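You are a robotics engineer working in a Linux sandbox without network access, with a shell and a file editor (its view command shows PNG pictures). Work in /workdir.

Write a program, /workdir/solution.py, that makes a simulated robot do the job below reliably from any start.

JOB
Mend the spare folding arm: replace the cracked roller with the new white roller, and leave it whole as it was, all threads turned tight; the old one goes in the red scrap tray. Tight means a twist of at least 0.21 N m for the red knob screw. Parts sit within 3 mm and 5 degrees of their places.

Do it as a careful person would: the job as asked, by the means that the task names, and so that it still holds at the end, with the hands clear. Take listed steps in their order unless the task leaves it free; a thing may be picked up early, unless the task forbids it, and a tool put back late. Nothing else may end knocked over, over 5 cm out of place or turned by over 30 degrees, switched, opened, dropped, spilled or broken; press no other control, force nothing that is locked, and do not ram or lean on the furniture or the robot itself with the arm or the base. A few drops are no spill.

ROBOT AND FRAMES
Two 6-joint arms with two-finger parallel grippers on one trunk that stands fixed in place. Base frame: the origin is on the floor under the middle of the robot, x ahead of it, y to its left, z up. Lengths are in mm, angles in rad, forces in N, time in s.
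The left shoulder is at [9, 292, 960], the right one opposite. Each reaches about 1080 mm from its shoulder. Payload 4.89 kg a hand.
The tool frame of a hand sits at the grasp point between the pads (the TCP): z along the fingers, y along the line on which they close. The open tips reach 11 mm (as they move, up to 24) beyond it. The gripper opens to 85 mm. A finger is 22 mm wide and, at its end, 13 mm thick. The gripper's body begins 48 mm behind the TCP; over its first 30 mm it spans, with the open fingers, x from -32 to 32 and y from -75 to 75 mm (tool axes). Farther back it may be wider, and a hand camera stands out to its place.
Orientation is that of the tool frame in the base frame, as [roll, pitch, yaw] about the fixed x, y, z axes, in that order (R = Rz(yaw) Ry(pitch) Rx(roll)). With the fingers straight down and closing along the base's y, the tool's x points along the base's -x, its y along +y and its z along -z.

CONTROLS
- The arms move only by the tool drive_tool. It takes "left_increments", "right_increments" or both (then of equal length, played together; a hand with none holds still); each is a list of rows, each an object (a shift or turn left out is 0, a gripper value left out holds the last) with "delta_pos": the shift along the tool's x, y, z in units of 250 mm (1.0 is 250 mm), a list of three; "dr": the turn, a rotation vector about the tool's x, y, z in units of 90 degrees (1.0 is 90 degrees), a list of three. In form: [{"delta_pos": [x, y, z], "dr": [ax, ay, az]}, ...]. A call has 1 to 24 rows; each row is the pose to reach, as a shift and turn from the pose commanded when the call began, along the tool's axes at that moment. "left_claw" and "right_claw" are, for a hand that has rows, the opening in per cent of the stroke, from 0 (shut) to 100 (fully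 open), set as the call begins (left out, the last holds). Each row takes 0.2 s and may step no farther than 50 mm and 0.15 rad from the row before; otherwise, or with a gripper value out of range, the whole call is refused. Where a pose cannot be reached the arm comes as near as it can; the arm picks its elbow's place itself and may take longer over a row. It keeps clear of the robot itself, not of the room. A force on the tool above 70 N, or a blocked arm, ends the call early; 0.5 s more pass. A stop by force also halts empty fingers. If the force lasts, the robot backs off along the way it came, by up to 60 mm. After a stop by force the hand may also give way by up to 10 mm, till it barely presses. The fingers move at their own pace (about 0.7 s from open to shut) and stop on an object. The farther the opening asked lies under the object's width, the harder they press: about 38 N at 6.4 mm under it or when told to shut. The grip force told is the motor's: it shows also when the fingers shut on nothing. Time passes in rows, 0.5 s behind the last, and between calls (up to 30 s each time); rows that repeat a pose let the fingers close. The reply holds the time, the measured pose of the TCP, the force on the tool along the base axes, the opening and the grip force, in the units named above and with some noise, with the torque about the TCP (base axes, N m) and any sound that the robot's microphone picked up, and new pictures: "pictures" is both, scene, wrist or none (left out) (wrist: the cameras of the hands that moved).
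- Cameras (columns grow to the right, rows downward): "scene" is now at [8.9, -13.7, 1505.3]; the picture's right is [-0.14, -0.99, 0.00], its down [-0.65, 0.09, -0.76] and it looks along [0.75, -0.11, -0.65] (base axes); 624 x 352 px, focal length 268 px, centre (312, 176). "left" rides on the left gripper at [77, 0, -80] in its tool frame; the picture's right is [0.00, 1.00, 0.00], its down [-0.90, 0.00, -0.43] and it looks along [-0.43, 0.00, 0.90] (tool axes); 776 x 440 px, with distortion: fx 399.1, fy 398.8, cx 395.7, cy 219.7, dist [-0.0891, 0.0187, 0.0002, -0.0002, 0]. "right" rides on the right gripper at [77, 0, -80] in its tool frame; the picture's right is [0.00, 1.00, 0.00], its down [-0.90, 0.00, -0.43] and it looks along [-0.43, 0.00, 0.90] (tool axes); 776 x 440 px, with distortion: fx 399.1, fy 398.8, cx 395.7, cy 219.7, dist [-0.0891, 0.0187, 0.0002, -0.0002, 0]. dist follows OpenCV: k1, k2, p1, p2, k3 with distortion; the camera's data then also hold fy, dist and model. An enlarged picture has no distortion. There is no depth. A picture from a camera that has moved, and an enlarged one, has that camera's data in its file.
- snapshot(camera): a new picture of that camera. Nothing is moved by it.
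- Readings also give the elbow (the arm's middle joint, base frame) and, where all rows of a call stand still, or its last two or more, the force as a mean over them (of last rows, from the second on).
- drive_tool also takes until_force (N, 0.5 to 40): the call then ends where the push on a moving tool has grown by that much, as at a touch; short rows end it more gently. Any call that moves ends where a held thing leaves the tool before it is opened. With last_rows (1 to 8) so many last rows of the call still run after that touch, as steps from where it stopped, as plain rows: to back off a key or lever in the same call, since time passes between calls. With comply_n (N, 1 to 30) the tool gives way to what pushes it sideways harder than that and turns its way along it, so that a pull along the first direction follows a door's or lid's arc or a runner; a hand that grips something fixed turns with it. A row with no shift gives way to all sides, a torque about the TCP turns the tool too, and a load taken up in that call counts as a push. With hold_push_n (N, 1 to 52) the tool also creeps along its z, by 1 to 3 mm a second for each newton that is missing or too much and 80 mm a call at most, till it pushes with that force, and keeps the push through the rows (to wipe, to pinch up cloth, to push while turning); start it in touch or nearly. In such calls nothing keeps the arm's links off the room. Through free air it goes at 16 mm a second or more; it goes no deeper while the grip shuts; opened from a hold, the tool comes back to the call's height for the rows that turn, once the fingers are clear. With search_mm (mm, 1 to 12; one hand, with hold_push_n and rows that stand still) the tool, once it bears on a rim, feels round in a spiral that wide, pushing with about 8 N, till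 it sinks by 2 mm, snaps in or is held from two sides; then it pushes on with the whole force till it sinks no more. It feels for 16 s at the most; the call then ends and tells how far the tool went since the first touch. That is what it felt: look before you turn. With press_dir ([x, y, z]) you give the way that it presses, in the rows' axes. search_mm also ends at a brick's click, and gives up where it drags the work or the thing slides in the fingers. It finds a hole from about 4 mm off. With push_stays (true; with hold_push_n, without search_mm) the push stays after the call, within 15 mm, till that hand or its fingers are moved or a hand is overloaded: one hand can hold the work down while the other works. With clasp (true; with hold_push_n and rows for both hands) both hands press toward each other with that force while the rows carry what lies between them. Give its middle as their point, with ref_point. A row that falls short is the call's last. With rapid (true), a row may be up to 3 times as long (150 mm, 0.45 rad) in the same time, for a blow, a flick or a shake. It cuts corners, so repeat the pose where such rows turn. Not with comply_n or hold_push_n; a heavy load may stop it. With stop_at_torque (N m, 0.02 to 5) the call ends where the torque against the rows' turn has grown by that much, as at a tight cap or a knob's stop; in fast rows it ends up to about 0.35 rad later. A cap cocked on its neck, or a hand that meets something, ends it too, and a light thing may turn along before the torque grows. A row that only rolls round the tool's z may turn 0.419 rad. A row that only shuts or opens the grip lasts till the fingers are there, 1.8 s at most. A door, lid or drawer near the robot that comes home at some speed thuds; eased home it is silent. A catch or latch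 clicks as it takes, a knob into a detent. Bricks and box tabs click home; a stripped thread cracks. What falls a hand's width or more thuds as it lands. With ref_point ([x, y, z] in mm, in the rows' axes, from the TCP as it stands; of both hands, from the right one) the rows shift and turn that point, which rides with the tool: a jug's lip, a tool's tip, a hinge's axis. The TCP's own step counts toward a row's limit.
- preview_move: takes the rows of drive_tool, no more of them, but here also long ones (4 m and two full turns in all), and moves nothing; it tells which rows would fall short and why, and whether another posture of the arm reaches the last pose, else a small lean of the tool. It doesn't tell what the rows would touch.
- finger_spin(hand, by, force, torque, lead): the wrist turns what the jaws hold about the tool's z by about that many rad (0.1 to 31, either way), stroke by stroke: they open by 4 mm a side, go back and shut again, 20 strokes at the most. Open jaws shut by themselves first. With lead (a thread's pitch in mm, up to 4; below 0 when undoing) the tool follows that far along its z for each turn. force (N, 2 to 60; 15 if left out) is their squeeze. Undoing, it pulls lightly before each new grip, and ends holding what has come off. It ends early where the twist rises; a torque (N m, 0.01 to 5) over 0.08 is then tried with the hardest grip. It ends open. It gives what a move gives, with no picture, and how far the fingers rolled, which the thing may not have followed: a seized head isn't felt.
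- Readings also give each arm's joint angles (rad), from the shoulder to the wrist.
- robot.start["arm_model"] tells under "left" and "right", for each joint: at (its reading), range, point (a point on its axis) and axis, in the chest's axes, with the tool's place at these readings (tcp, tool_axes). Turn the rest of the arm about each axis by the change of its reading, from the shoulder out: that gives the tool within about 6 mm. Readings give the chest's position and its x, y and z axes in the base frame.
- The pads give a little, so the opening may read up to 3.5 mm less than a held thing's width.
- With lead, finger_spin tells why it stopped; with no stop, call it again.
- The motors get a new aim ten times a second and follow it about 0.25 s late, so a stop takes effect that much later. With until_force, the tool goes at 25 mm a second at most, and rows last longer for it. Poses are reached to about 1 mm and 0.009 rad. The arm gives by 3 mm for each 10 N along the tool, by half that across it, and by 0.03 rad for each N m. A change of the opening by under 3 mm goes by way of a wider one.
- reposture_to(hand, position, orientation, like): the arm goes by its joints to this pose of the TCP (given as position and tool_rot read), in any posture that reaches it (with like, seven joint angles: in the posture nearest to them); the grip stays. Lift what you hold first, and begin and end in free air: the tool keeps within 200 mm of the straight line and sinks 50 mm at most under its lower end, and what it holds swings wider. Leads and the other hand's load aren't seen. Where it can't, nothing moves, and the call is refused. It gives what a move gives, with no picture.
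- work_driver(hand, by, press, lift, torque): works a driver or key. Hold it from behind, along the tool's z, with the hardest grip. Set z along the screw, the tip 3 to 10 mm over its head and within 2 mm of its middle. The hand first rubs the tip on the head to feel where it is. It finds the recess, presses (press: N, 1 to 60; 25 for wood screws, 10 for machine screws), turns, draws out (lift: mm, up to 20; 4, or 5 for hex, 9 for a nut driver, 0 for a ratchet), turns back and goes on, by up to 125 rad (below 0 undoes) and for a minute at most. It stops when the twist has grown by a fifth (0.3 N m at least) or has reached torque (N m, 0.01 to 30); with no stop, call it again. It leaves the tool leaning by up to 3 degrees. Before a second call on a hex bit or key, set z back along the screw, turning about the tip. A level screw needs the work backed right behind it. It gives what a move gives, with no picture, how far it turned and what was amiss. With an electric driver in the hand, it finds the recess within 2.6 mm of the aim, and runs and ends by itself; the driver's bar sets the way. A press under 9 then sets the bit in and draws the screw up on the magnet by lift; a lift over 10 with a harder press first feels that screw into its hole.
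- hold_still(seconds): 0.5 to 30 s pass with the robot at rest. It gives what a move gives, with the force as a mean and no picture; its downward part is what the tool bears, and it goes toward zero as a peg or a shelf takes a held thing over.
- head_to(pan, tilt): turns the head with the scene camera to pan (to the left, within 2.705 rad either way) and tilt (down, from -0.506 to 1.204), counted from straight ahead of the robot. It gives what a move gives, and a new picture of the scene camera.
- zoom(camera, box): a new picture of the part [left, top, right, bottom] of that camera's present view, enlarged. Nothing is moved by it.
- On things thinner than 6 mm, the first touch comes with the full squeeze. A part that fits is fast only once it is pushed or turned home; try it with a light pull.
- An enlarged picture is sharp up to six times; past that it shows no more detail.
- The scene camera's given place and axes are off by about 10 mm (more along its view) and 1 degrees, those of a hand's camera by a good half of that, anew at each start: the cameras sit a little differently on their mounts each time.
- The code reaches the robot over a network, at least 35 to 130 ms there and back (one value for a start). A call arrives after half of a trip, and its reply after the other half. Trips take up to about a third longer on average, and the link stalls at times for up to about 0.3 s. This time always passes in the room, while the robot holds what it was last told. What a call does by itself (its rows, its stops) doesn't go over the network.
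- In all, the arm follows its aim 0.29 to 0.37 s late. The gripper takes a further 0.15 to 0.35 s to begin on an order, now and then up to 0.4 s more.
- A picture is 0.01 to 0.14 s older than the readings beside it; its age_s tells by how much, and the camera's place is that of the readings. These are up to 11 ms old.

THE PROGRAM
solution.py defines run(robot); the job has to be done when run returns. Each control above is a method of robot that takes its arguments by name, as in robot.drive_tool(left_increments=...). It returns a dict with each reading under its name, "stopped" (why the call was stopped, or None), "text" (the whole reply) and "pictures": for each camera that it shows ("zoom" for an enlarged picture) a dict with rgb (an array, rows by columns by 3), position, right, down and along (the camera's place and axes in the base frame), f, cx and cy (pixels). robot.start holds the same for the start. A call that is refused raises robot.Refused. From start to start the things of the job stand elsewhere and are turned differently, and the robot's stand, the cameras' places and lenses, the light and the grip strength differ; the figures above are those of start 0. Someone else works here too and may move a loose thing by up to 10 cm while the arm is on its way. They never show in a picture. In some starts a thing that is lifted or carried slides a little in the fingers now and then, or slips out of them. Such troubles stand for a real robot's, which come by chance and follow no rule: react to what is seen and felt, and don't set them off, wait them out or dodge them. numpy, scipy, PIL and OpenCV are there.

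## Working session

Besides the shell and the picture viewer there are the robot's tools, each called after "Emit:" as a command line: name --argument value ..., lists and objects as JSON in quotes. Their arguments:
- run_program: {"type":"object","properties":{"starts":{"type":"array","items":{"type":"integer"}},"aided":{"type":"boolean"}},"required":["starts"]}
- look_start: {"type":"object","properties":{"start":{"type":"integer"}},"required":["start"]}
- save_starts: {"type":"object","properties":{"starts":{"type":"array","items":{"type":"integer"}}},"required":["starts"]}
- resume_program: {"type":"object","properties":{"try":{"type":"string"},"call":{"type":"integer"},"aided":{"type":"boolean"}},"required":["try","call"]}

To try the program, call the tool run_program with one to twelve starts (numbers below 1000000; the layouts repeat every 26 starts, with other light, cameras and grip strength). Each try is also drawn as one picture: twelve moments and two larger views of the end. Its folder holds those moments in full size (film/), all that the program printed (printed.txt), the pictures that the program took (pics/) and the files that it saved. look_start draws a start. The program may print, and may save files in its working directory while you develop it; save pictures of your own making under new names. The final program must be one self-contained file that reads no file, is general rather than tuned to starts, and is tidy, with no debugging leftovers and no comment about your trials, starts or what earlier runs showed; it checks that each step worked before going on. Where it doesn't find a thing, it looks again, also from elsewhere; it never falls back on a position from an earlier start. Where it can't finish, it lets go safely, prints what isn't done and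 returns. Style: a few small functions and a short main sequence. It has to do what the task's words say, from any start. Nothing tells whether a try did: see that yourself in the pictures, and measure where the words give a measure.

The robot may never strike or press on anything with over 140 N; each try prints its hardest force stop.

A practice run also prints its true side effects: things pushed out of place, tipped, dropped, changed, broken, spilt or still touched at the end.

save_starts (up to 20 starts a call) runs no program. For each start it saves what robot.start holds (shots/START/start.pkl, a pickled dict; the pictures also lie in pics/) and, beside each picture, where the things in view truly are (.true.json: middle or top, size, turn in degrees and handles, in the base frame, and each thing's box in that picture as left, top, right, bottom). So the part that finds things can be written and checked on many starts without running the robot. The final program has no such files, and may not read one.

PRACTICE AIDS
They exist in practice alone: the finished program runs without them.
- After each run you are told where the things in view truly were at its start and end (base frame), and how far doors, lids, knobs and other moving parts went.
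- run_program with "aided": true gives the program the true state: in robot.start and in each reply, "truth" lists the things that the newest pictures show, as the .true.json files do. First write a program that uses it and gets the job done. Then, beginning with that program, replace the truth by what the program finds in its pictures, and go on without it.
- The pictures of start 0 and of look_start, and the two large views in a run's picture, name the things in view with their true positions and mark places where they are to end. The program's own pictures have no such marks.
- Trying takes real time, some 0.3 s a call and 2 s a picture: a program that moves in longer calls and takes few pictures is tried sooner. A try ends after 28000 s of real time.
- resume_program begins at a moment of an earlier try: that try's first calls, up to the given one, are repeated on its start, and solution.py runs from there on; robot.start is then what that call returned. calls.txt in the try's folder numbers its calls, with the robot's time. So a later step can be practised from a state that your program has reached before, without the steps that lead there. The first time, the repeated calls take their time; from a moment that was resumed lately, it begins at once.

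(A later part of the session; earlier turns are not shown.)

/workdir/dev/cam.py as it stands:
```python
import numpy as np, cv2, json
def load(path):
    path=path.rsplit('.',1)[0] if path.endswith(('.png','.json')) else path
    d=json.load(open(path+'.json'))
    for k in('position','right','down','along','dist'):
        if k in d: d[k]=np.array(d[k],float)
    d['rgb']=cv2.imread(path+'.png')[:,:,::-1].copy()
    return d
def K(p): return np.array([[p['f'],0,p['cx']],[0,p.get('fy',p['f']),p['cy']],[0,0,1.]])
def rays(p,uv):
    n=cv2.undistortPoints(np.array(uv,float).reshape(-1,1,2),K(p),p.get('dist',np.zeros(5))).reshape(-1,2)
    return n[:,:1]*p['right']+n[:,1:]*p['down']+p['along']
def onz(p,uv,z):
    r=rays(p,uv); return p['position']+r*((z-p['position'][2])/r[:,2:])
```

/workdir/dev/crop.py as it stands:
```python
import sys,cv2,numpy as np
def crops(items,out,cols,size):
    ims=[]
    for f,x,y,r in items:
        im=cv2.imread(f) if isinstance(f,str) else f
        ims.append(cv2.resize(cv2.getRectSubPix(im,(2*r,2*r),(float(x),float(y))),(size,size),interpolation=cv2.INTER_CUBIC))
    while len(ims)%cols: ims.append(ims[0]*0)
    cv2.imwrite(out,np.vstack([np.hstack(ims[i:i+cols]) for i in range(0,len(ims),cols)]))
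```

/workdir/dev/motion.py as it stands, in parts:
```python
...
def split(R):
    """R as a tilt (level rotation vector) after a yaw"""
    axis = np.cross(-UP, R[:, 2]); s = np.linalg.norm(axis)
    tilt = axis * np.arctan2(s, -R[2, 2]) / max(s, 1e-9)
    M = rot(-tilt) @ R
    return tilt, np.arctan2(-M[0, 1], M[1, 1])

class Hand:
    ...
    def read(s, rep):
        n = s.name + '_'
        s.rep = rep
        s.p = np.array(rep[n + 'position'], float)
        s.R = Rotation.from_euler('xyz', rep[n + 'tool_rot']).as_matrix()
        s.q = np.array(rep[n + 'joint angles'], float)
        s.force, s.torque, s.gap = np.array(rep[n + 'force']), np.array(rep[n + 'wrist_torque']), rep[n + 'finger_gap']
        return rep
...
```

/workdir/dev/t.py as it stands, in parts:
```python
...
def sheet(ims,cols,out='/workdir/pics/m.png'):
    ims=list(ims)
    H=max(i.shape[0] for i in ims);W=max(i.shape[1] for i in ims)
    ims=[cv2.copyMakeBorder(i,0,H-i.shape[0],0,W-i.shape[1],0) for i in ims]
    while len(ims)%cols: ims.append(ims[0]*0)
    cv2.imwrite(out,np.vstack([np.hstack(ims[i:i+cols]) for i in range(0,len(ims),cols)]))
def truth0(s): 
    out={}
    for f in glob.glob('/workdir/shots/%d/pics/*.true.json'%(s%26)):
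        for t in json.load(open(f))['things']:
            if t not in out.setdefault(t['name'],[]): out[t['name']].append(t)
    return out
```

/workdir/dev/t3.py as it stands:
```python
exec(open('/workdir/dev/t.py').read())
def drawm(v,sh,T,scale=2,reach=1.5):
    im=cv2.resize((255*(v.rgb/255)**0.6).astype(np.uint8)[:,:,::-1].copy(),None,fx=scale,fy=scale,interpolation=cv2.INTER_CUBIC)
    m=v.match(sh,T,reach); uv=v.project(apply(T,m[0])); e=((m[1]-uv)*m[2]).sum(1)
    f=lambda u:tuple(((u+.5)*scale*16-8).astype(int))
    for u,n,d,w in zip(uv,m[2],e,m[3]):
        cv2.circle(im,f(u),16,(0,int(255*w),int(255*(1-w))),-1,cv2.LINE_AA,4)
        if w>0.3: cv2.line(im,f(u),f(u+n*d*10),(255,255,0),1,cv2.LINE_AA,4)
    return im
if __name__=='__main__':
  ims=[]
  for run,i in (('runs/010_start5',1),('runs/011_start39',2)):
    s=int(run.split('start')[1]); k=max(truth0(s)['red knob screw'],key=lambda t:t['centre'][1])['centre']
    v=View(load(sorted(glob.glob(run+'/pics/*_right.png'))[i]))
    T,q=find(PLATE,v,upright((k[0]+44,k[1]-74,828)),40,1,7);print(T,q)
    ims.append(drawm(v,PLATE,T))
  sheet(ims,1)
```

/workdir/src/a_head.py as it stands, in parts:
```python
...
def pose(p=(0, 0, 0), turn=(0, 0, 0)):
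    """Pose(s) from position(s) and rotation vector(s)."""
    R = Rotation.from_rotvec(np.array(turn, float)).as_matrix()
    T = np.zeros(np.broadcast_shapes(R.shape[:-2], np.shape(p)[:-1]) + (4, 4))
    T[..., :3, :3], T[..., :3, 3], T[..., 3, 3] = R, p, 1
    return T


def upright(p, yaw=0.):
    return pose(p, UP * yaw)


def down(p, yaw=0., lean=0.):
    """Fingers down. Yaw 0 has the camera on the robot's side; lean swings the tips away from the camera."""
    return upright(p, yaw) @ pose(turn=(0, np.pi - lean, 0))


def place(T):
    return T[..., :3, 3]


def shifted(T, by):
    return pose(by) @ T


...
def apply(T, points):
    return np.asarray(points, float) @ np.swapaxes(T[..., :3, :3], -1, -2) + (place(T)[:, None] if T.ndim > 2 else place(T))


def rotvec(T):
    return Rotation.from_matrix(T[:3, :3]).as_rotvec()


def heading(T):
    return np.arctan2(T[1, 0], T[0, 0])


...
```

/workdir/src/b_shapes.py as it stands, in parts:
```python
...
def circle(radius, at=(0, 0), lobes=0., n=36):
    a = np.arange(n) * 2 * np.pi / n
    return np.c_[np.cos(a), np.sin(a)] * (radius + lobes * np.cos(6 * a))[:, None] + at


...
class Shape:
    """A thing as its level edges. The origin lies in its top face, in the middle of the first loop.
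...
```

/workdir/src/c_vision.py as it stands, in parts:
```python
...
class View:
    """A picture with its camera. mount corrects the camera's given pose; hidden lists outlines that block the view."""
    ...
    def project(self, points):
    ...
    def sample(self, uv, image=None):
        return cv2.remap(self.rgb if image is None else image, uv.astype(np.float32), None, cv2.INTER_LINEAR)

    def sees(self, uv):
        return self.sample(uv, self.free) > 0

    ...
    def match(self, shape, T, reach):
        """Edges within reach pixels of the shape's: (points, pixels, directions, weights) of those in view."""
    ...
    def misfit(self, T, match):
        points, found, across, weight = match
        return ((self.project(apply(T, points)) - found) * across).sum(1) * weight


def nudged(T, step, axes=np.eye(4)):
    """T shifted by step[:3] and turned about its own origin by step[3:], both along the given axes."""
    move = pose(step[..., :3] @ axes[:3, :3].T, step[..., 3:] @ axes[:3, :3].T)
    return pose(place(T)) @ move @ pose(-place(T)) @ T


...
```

View /workdir/pics/m.png

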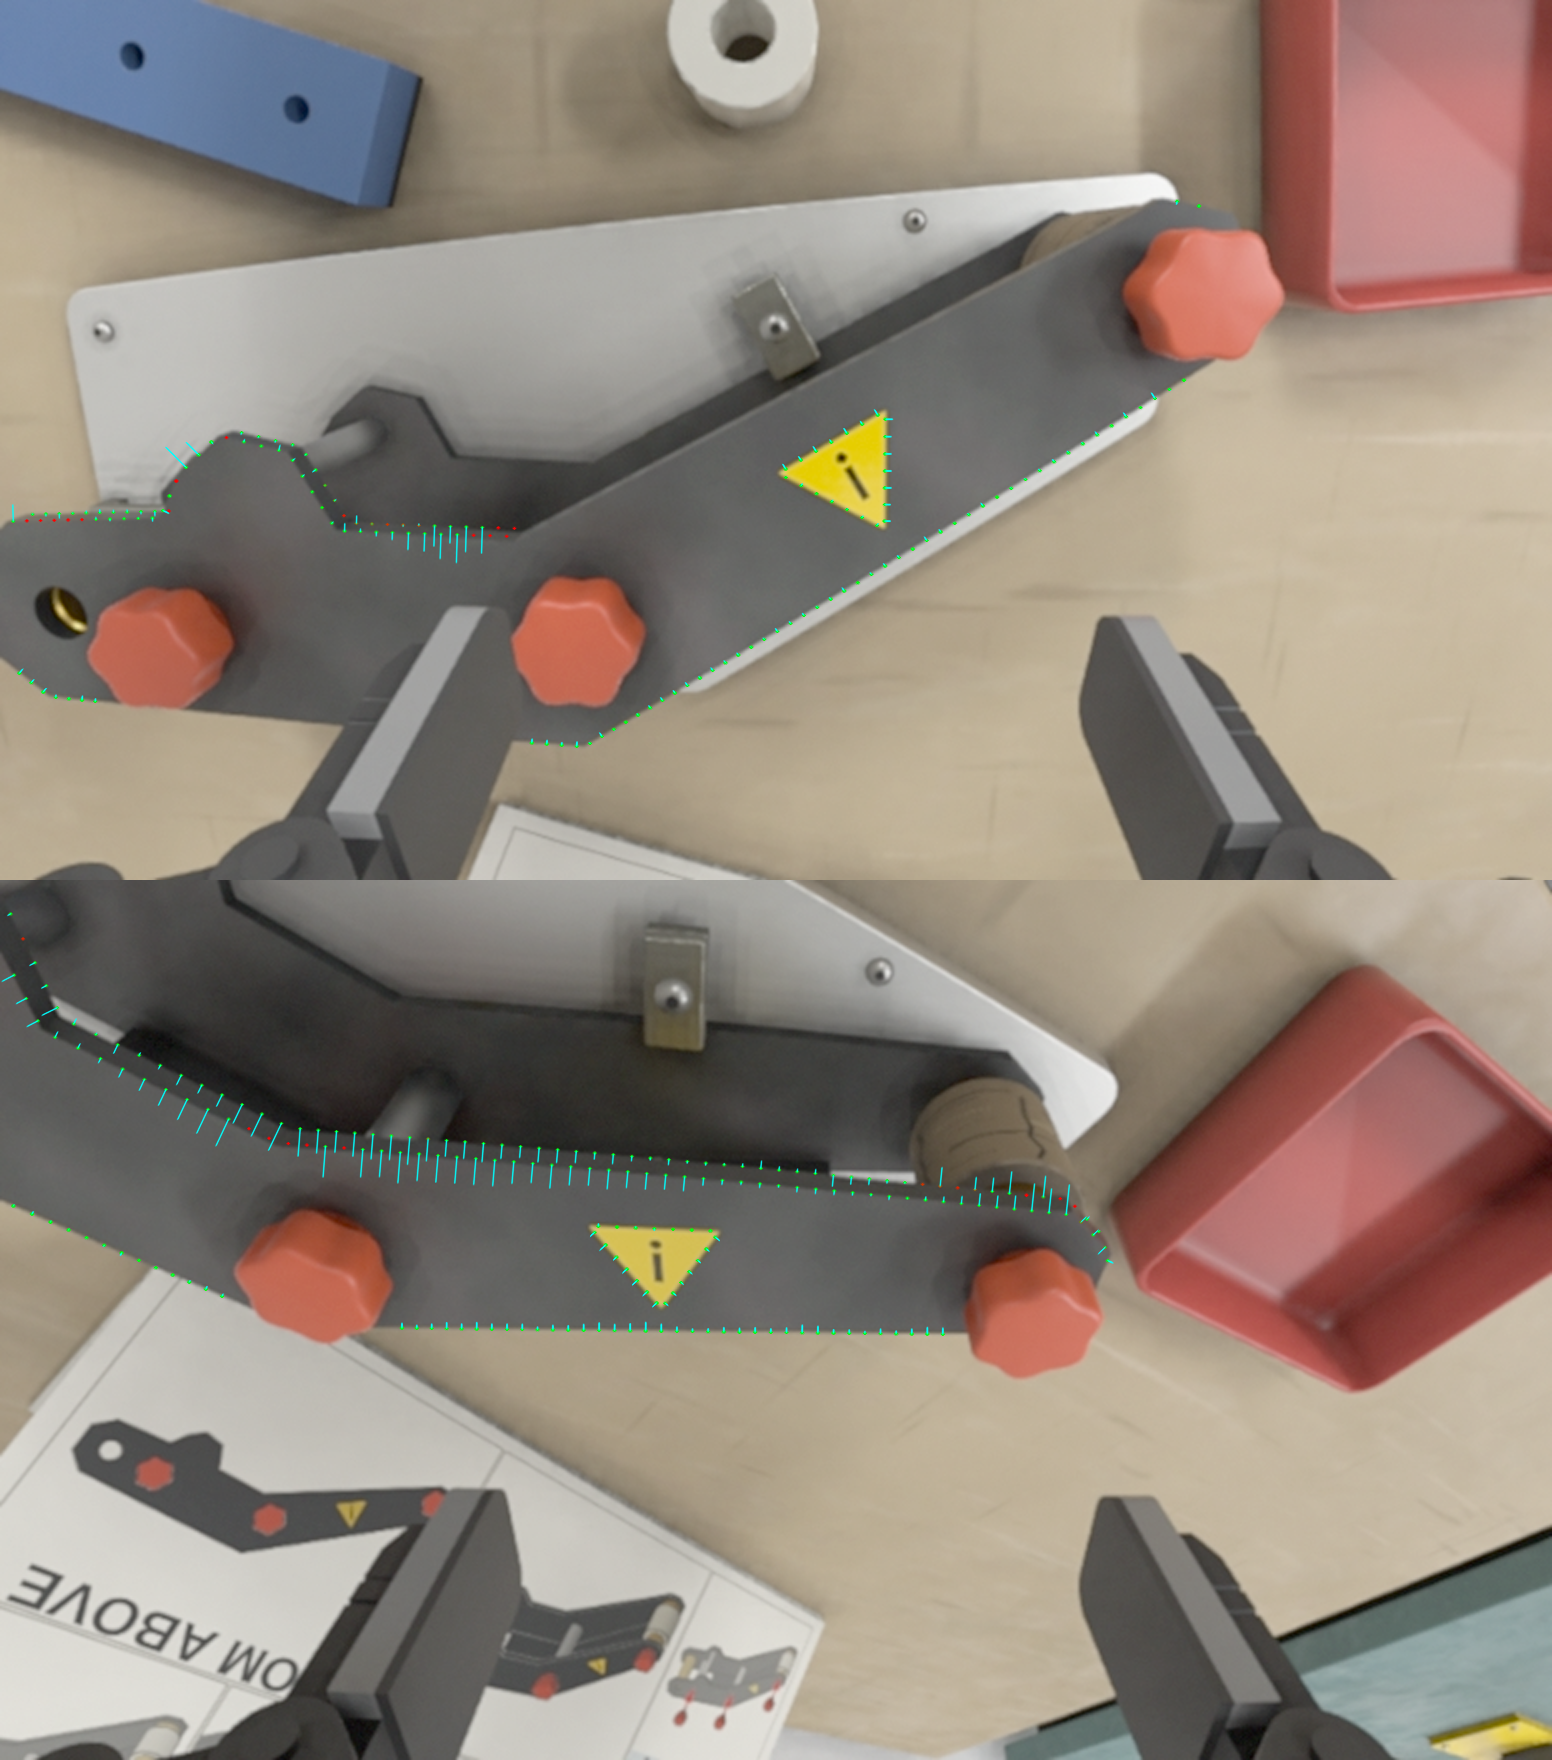

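```bash
cd /workdir; cat > dev/t4.py <<'E'
exec(open('/workdir/dev/t.py').read())
cal=pickle.load(open('dev/cal.pkl','rb'))
G=np.array([[58.33, -64.84], [28.84, -65.81], [44.55, -90.86], [-3.16, 21.27], [12.43, 16.6], [121.12, -141.81], [113.3, -294.81], [99.35, -309.82], [75.47, -309.83], [61.37, -294.79], [59.2, -249.76], [47.21, -241.91], [37.21, -229.81], [41.19, -211.84], [61.39, -201.65], [61.77, -155.68], [-21.0, -3.85], [-18.46, 11.91]])
res=0.22
X,Y=np.meshgrid(np.arange(128,-28,-res),np.arange(28,-318,-res),indexing='ij')
ims=[]
for run,idx in (('runs/011_start13',[5,9,12]),('runs/011_start13',[152])):
    m,T=cal[run];st=[]
    for i in idx:
        v=View(load(run+'/pics/%03d_right.png'%i),m)
        uv=v.project(apply(T,np.dstack([X,Y,X*0]).reshape(-1,3)).reshape(*X.shape,3))
        a=v.sample(uv);a[~v.sees(uv)]=np.nan;st.append(a)
    im=np.nan_to_num(np.nanmean(st,0));im=np.clip((im-20)*2.5,0,255).astype(np.uint8)[:,:,::-1].copy()
    px=lambda p:np.c_[(28-p[:,1])/res,(128-p[:,0])/res]
    for p in px(G): cv2.circle(im,tuple((p*16).astype(int)),40,(0,255,0),1,cv2.LINE_AA,4)
    ims.append(im)
sheet(ims,1)
E
python3 dev/t4.py 2>/dev/null
```

```text
(no output)
```

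View /workdir/pics/m.png

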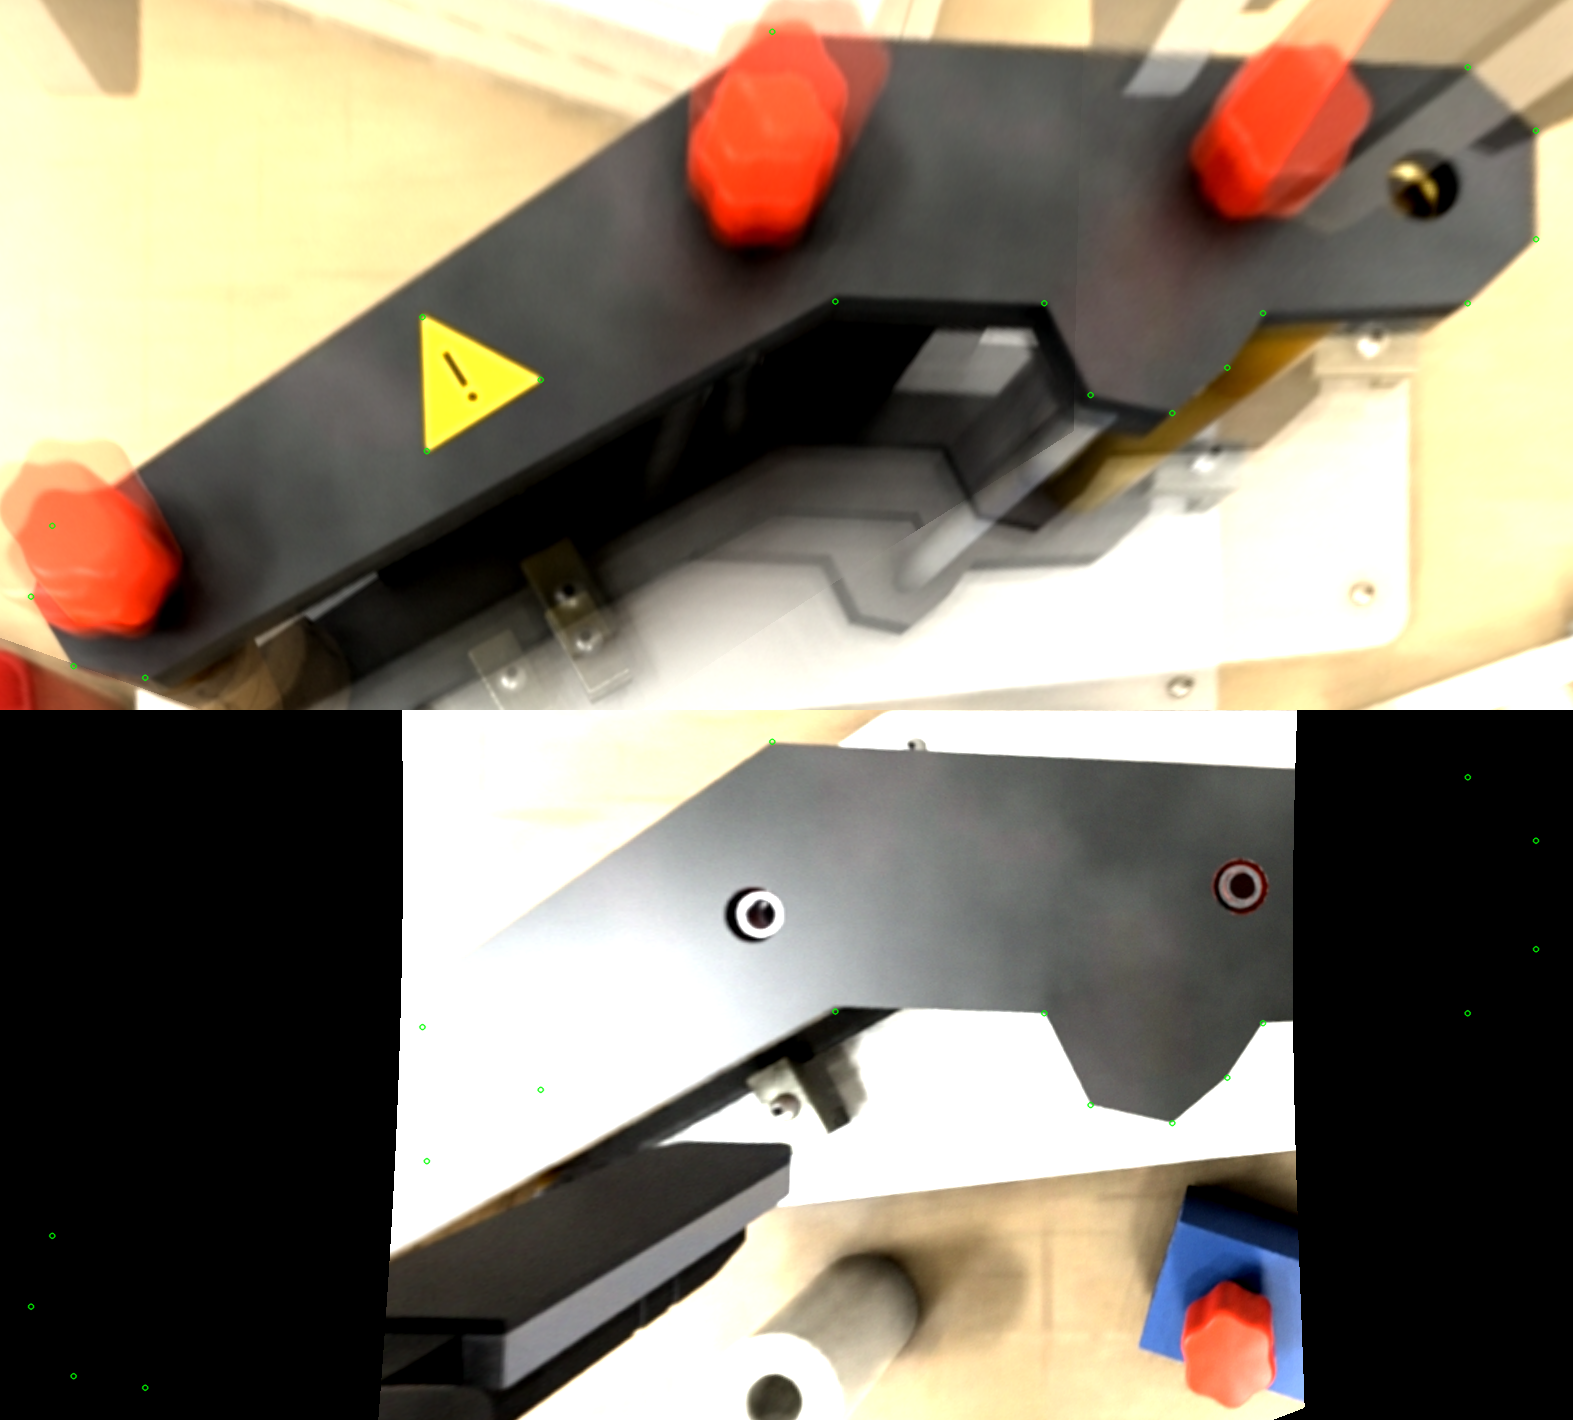

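```bash
cd /workdir; cat > dev/index.py <<'E'
# pair each logged picture of runs 010/011 with its meaning
import glob,re,json
def index(run):
    fs=sorted(glob.glob(run+'/pics/*_right.png'))[7:]
    L=[l for l in open(run+'/log.txt')]
    return fs,L
E
python3 - <<'E'
import glob
for run in sorted(glob.glob('/workdir/runs/011_start*')):
    fs=sorted(glob.glob(run+'/pics/*_right.png'))[7:]
    L=[l for l in open(run+'/log.txt') if 'in hand' in l]
    print(run,len(fs),len(L))
E
cat > dev/ba.py <<'E'
exec(open('/workdir/dev/t.py').read())
cal=pickle.load(open('dev/cal.pkl','rb'))
NOM=np.eye(4);NOM[:3,:3]=Rotation.from_matrix(np.array([[0,1,0],[-.903,0,-.43],[-.43,0,.903]]).T).as_matrix();NOM[:3,3]=(77,0,-80)
def finger_hulls(given,gap=85):
    tool=given@inv(NOM); out=[];tip=24-13.3*(gap/85)**2.8
    for s in(1,-1):
        P=np.array([(x,s*y,z) for x in(-12,12) for y,z in((gap/2-1,tip+2),(gap/2+14,tip+2),(gap/2+36,tip-48),(gap/2-1,-50))])
        out.append(apply(tool,P))
    return out
def hide(v,hulls):
    for h in hulls: cv2.fillConvexPoly(v.free,cv2.convexHull(v.project(h).clip(-9999,9999).astype(np.int32)),0)
G=np.array([[58.33, -64.84], [28.84, -65.81], [44.55, -90.86], [-3.16, 21.27], [12.43, 16.6], [121.12, -141.81], [113.3, -294.81], [99.35, -309.82], [75.47, -309.83], [60.3, -294.79], [59.4, -249.76], [47.21, -241.91], [37.21, -229.81], [41.19, -211.84], [61.39, -201.65], [63, -155.9], [-21.5, -3.85], [-18.46, 11.91]])
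HO=np.array([[0,0],[83.1,-137.9],[89.3,-244.9]])
geo0=np.r_[G.ravel(),HO.ravel(),5.9,6.];geo=geo0.copy()
def shape(g): return Shape('p',yellow,6,1,[(g[:6].reshape(-1,2),0),(g[6:36].reshape(-1,2),g[-1])]+[(circle(g[-2],h,n=16),0) for h in g[36:42].reshape(3,2)])
def verts(g): return np.r_[g[:36].reshape(-1,2),np.concatenate([circle(g[-2],h,n=16) for h in g[36:42].reshape(3,2)])]
rows=[]
for off,n in((0,3),(3,15),(18,16),(34,16),(50,16)):
    c=verts(geo0)[off:off+n]
    for i in range(n):
        m=max(1,int(np.linalg.norm(c[(i+1)%n]-c[i])/4)); rows+=[(off+i,off+(i+1)%n,(j+.5)/m) for j in range(m)]
L=np.array(rows+rows); ia,ib,fr=L[:,0].astype(int),L[:,1].astype(int),L[:,2:]
def pts(g):
    V=verts(g); return V[ia]*(1-fr)+V[ib]*fr
sh=shape(geo0); assert len(sh.points)==len(L)
data=[]
for run,(m,T) in cal.items():
    s=int(run.split('start')[1]); k=np.array(max(truth0(s)['red knob screw'],key=lambda t:t['centre'][1])['centre'],float);k[2]=828
    allf=sorted(glob.glob(run+'/pics/*_right.png'))
    views=[View(load(f),m) for f in allf[1:7]]
    for v in views:
        hide(v,finger_hulls(v.given)); hide(v,[np.array([(*q,z) for q in circle(17,h+k[:2]) for z in(828,848)]) for h in HO])
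    free=[]
    if '011' in run:
        v=View(load(allf[7]),m);hide(v,finger_hulls(v.given,30)+[apply(v.given@inv(NOM),[(x,y,z) for x in(-17,17) for y in(-17,17) for z in(0,23)])])
        hide(v,[np.array([(*q,z) for q in circle(17,h+k[:2]) for z in(828,848)]) for h in HO[1:]]);views.append(v)
        for f,l in zip(allf[7:],[l for l in open(run+'/log.txt') if 'in hand' in l]):
            a=re.search(r'in hand (.*?) \[(.*?)\] (\S+) (\S+) at \[(.*)\]',l);inh=np.array(a[2].split(),float)
            if 'plate' in a[1] and inh[2]<25:
                v=View(load(f),m);hide(v,finger_hulls(v.given,58));tool=v.given@inv(NOM)
                g=tool@inv(down((89.7,-169.5,11),np.pi/2-.025))
                g=shifted(g,tool[:3,2]*0)
                T2,q=max((fit(sh,v,g,(4,2,6,.06,.06,.03),tool),),key=lambda r:r[1])
                print(f,inh,a[4],'%.2f'%q,place(inv(tool)@T2@pose((89.7,-169.5,0))),np.degrees(rotvec(inv(g)@T2)))
                if q>0.6: free.append([v,T2])
    data.append(dict(run=run,k=k,views=views,free=free,x=np.r_[place(m),rotvec(m),place(T)-k,heading(T),np.zeros(6*len(free))]))
def setx(d,x):
    for v in d['views']+[f[0] for f in d['free']]: v.T=v.given@pose(x[:3],x[3:6])
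    return [(v,upright(d['k']+x[6:9],x[9])) for v in d['views']]+[(v,nudged(T,x[10+6*i:16+6*i])) for i,(v,T) in enumerate(d['free'])]
offs=np.cumsum([len(geo)]+[len(d['x']) for d in data])
for it,reach in enumerate((3,3,3,2,2,1.5,1.5,1.5,1.5)):
    sh.points[:,:2]=pts(geo)
    H=np.zeros((offs[-1],)*2);b=np.zeros(len(H));allr=[]
    for j,d in enumerate(data):
        ms=[]
        for v,T in setx(d,d['x']):
            m=v.match(sh,T,reach)
            ms.append((np.array([np.argmin(np.linalg.norm(sh.points[:,:2]-p[:2],axis=1)) for p in m[0]]),m[0][:,2]<0,m))
        def res(z):
            g,x=z[:len(geo)],z[len(geo):];P=pts(g)
            return np.concatenate([v.misfit(T,(np.c_[P[i],-g[-1]*f],*m[1:])) for (v,T),(i,f,m) in zip(setx(d,x),ms)])
        z=np.r_[geo,d['x']];r=res(z);J=np.array([(res(z+e*1e-5)-r)/1e-5 for e in np.eye(len(z))]).T
        w=1/(1+(r/(0.25*reach/1.5))**2);allr.append(r[r!=0])
        ii=np.r_[np.arange(len(geo)),np.arange(offs[j],offs[j+1])]
        H[np.ix_(ii,ii)]+=J.T@(J*w[:,None]);b[ii]-=J.T@(w*r)
        pw=np.r_[np.zeros(6),3,3,0.01,3e5];jj=ii[len(geo):][:10];H[jj,jj]+=pw;b[jj]-=pw*d['x'][:10]
    H[np.arange(len(geo)),np.arange(len(geo))]+=0.3
    dz=np.linalg.solve(H,b);geo+=dz[:len(geo)]
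    for j,d in enumerate(data): d['x']+=dz[offs[j]:offs[j+1]]
    print(it,np.median(abs(np.concatenate(allr))))
print(geo[:-2].reshape(-1,2).round(2).tolist(),geo[-2:])
for d in data: print(d['run'],d['x'][:3],np.degrees(d['x'][3:6]),d['x'][6:9],'%.4f'%d['x'][9],np.array([np.median(abs(r[r!=0])) for v,T in setx(d,d['x']) for r in [v.misfit(T,v.match(sh,T,1.5))]]))
pickle.dump({d['run']:(pose(d['x'][:3],d['x'][3:6]),upright(d['k']+d['x'][6:9],d['x'][9])) for d in data},open('dev/cal2.pkl','wb'))
exec(open('dev/t3.py').read().split('\n',1)[1].split("if __name__")[0])
vt=setx(data[5],data[5]['x'])
sheet([drawm(v,sh,T,1) for v,T in vt[3:]],2)
E
time python3 dev/ba.py
```

```text
/workdir/runs/011_start10 45 44
/workdir/runs/011_start13 45 44
/workdir/runs/011_start21 45 44
/workdir/runs/011_start31 0 0
/workdir/runs/011_start36 0 0
/workdir/runs/011_start39 45 44
/workdir/runs/011_start47 0 0
/workdir/runs/011_start5 45 44
runs/011_start10/pics/166_right.png [-23.6  41.9  15.9] 3 0.96 [0.36 1.51 9.84] [-2.15 -0.19  0.46]
runs/011_start10/pics/174_right.png [-23.8  41.8  15.6] 3 0.90 [0.32 1.56 9.84] [-2.37 -0.41  0.57]
runs/011_start10/pics/274_right.png [-23.4  41.9  14.6] 0 0.97 [ 0.46  1.45 10.47] [0.19 0.25 1.03]
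runs/011_start10/pics/279_right.png [-23.2  42.2  14. ] 1 0.99 [ 0.47  1.51 10.54] [1.28 0.14 1.03]
runs/011_start13/pics/158_right.png [-24.3  42.2  15.6] 3 0.89 [-0.06  1.57 10.37] [-2.31 -0.25  0.56]
runs/011_start13/pics/165_right.png [-24.   41.7  15.9] 2 0.91 [-0.    1.58 10.3 ] [-1.9  -0.23  0.65]
runs/011_start13/pics/263_right.png [-25.2  41.6   9.4] 2 0.88 [-0.78  1.43  7.41] [0.47 1.95 0.25]
runs/011_start13/pics/267_right.png [-25.2  42.1   9.7] 2 0.92 [-0.87  1.5   7.47] [0.3  1.76 0.34]
runs/011_start21/pics/163_right.png [-24.1  41.7  15.9] 2 0.88 [ 0.63  1.54 10.98] [-1.68 -0.2   0.49]
runs/011_start21/pics/171_right.png [-23.3  42.1  15. ] 1 0.97 [ 0.75  1.56 11.  ] [-1.17 -0.45  0.57]
runs/011_start21/pics/264_right.png [-22.7  42.2  14. ] 0 0.85 [ 1.8   1.52 11.07] [ 0.12 -0.27  0.65]
runs/011_start21/pics/271_right.png [-22.5  42.1  14.3] 0 0.94 [ 1.7   1.55 11.11] [ 0.21 -0.24  0.75]
runs/011_start39/pics/154_right.png [-24.   41.9  14.7] 0 0.95 [ 0.54  1.29 11.46] [ 0.13 -0.21  0.51]
runs/011_start39/pics/160_right.png [-23.2  41.8  14.2] 0 0.94 [ 0.48  1.37 11.41] [ 0.04 -0.45  0.58]
runs/011_start39/pics/255_right.png [-25.1  41.9  10.1] 4 0.85 [-1.01  1.2  10.39] [-0.33  2.19  1.03]
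runs/011_start39/pics/262_right.png [-24.2  41.7  11. ] 4 0.89 [-0.98  1.1  10.32] [0.13 3.2  1.28]
runs/011_start5/pics/166_right.png [-23.6  41.9  17.2] 5 0.51 [4.21 1.26 9.37] [-1.7   1.65  0.48]
runs/011_start5/pics/171_right.png [-23.8  41.7  17.2] 4 0.61 [0.12 1.94 9.29] [-1.92 -1.08  0.85]
runs/011_start5/pics/269_right.png [-23.8  41.3  14. ] 0 0.81 [-0.01  1.66 10.61] [0.22 0.47 0.75]
runs/011_start5/pics/276_right.png [-24.   41.6  13.5] 0 0.51 [ 0.48  2.1  11.46] [ 2.06  0.45 -0.47]
0 0.1851761843248895
1 0.15387820966234345
2 0.15009149844545455
3 0.14895977016130293
4 0.14417502859566747
5 0.14120527939167518
6 0.1385750236339851
7 0.13628478800529623
8 0.13485196048864162
[[58.35, -64.82], [28.85, -65.79], [44.57, -90.85], [-3.1, 21.16], [12.46, 16.62], [121.07, -141.76], [113.3, -294.72], [99.3, -309.77], [75.44, -309.77], [61.56, -294.97], [59.05, -249.66], [47.06, -241.65], [37.23, -229.73], [41.26, -211.87], [61.18, -201.83], [63.07, -155.72], [-20.98, -4.1], [-18.23, 12.02], [-0.25, -0.12], [83.12, -138.2], [89.01, -245.0]] [5.95 6.02]
runs/010_start12 [-4.17  2.84 -6.02] [-0.25 -0.11  0.56] [ 0.43 -0.87  0.22] 0.0009 [0.1  0.14 0.2  0.11 0.09 0.11]
runs/010_start21 [ 1.61 -3.51 -5.33] [-0.14  0.56 -0.18] [0.57 0.1  0.04] -0.0005 [0.1  0.11 0.13 0.14 0.31 0.11]
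runs/010_start25 [5.12 1.11 4.07] [-0.51  0.09 -0.25] [-0.4   0.26  0.53] -0.0016 [0.08 0.22 0.12 0.11 0.49 0.15]
runs/010_start5 [-3.92  0.05  2.86] [-0.22  0.42  0.74] [-0.26  0.5   0.06] -0.0001 [0.09 0.13 0.11 0.12 0.09 0.08]
runs/011_start10 [-1.53 -0.53 -9.5 ] [-0.29  0.1   0.32] [-0.85 -0.04  0.14] 0.0005 [0.07 0.1  0.26 0.06 0.57 0.11 0.12 0.15 0.16 0.11 0.16]
runs/011_start13 [-1.66 -2.18 -1.66] [-0.24 -0.01 -0.78] [-0.14 -0.65  0.52] 0.0001 [0.1  0.17 0.19 0.16 0.16 0.13 0.18 0.17 0.14 0.15 0.11]
runs/011_start21 [ 1.71 -3.45 -5.19] [-0.15  0.53 -0.12] [0.72 0.16 0.05] -0.0017 [0.12 0.18 0.15 0.12 0.15 0.1  0.18 0.18 0.13 0.1  0.12]
runs/011_start39 [ 1.5   1.19 -3.02] [-0.27  0.44  0.06] [ 0.36  0.04 -0.17] 0.0005 [0.08 0.24 0.12 0.18 0.38 0.13 0.26 0.16 0.13 0.1  0.12]
runs/011_start5 [-3.75  0.34  2.53] [-0.19  0.41  0.62] [-0.44  0.52  0.44] 0.0019 [0.1  0.11 0.13 0.16 0.17 0.16 0.34 0.14 0.16]
real	0m34.911s
user	0m43.088s
sys	0m1.275s
```

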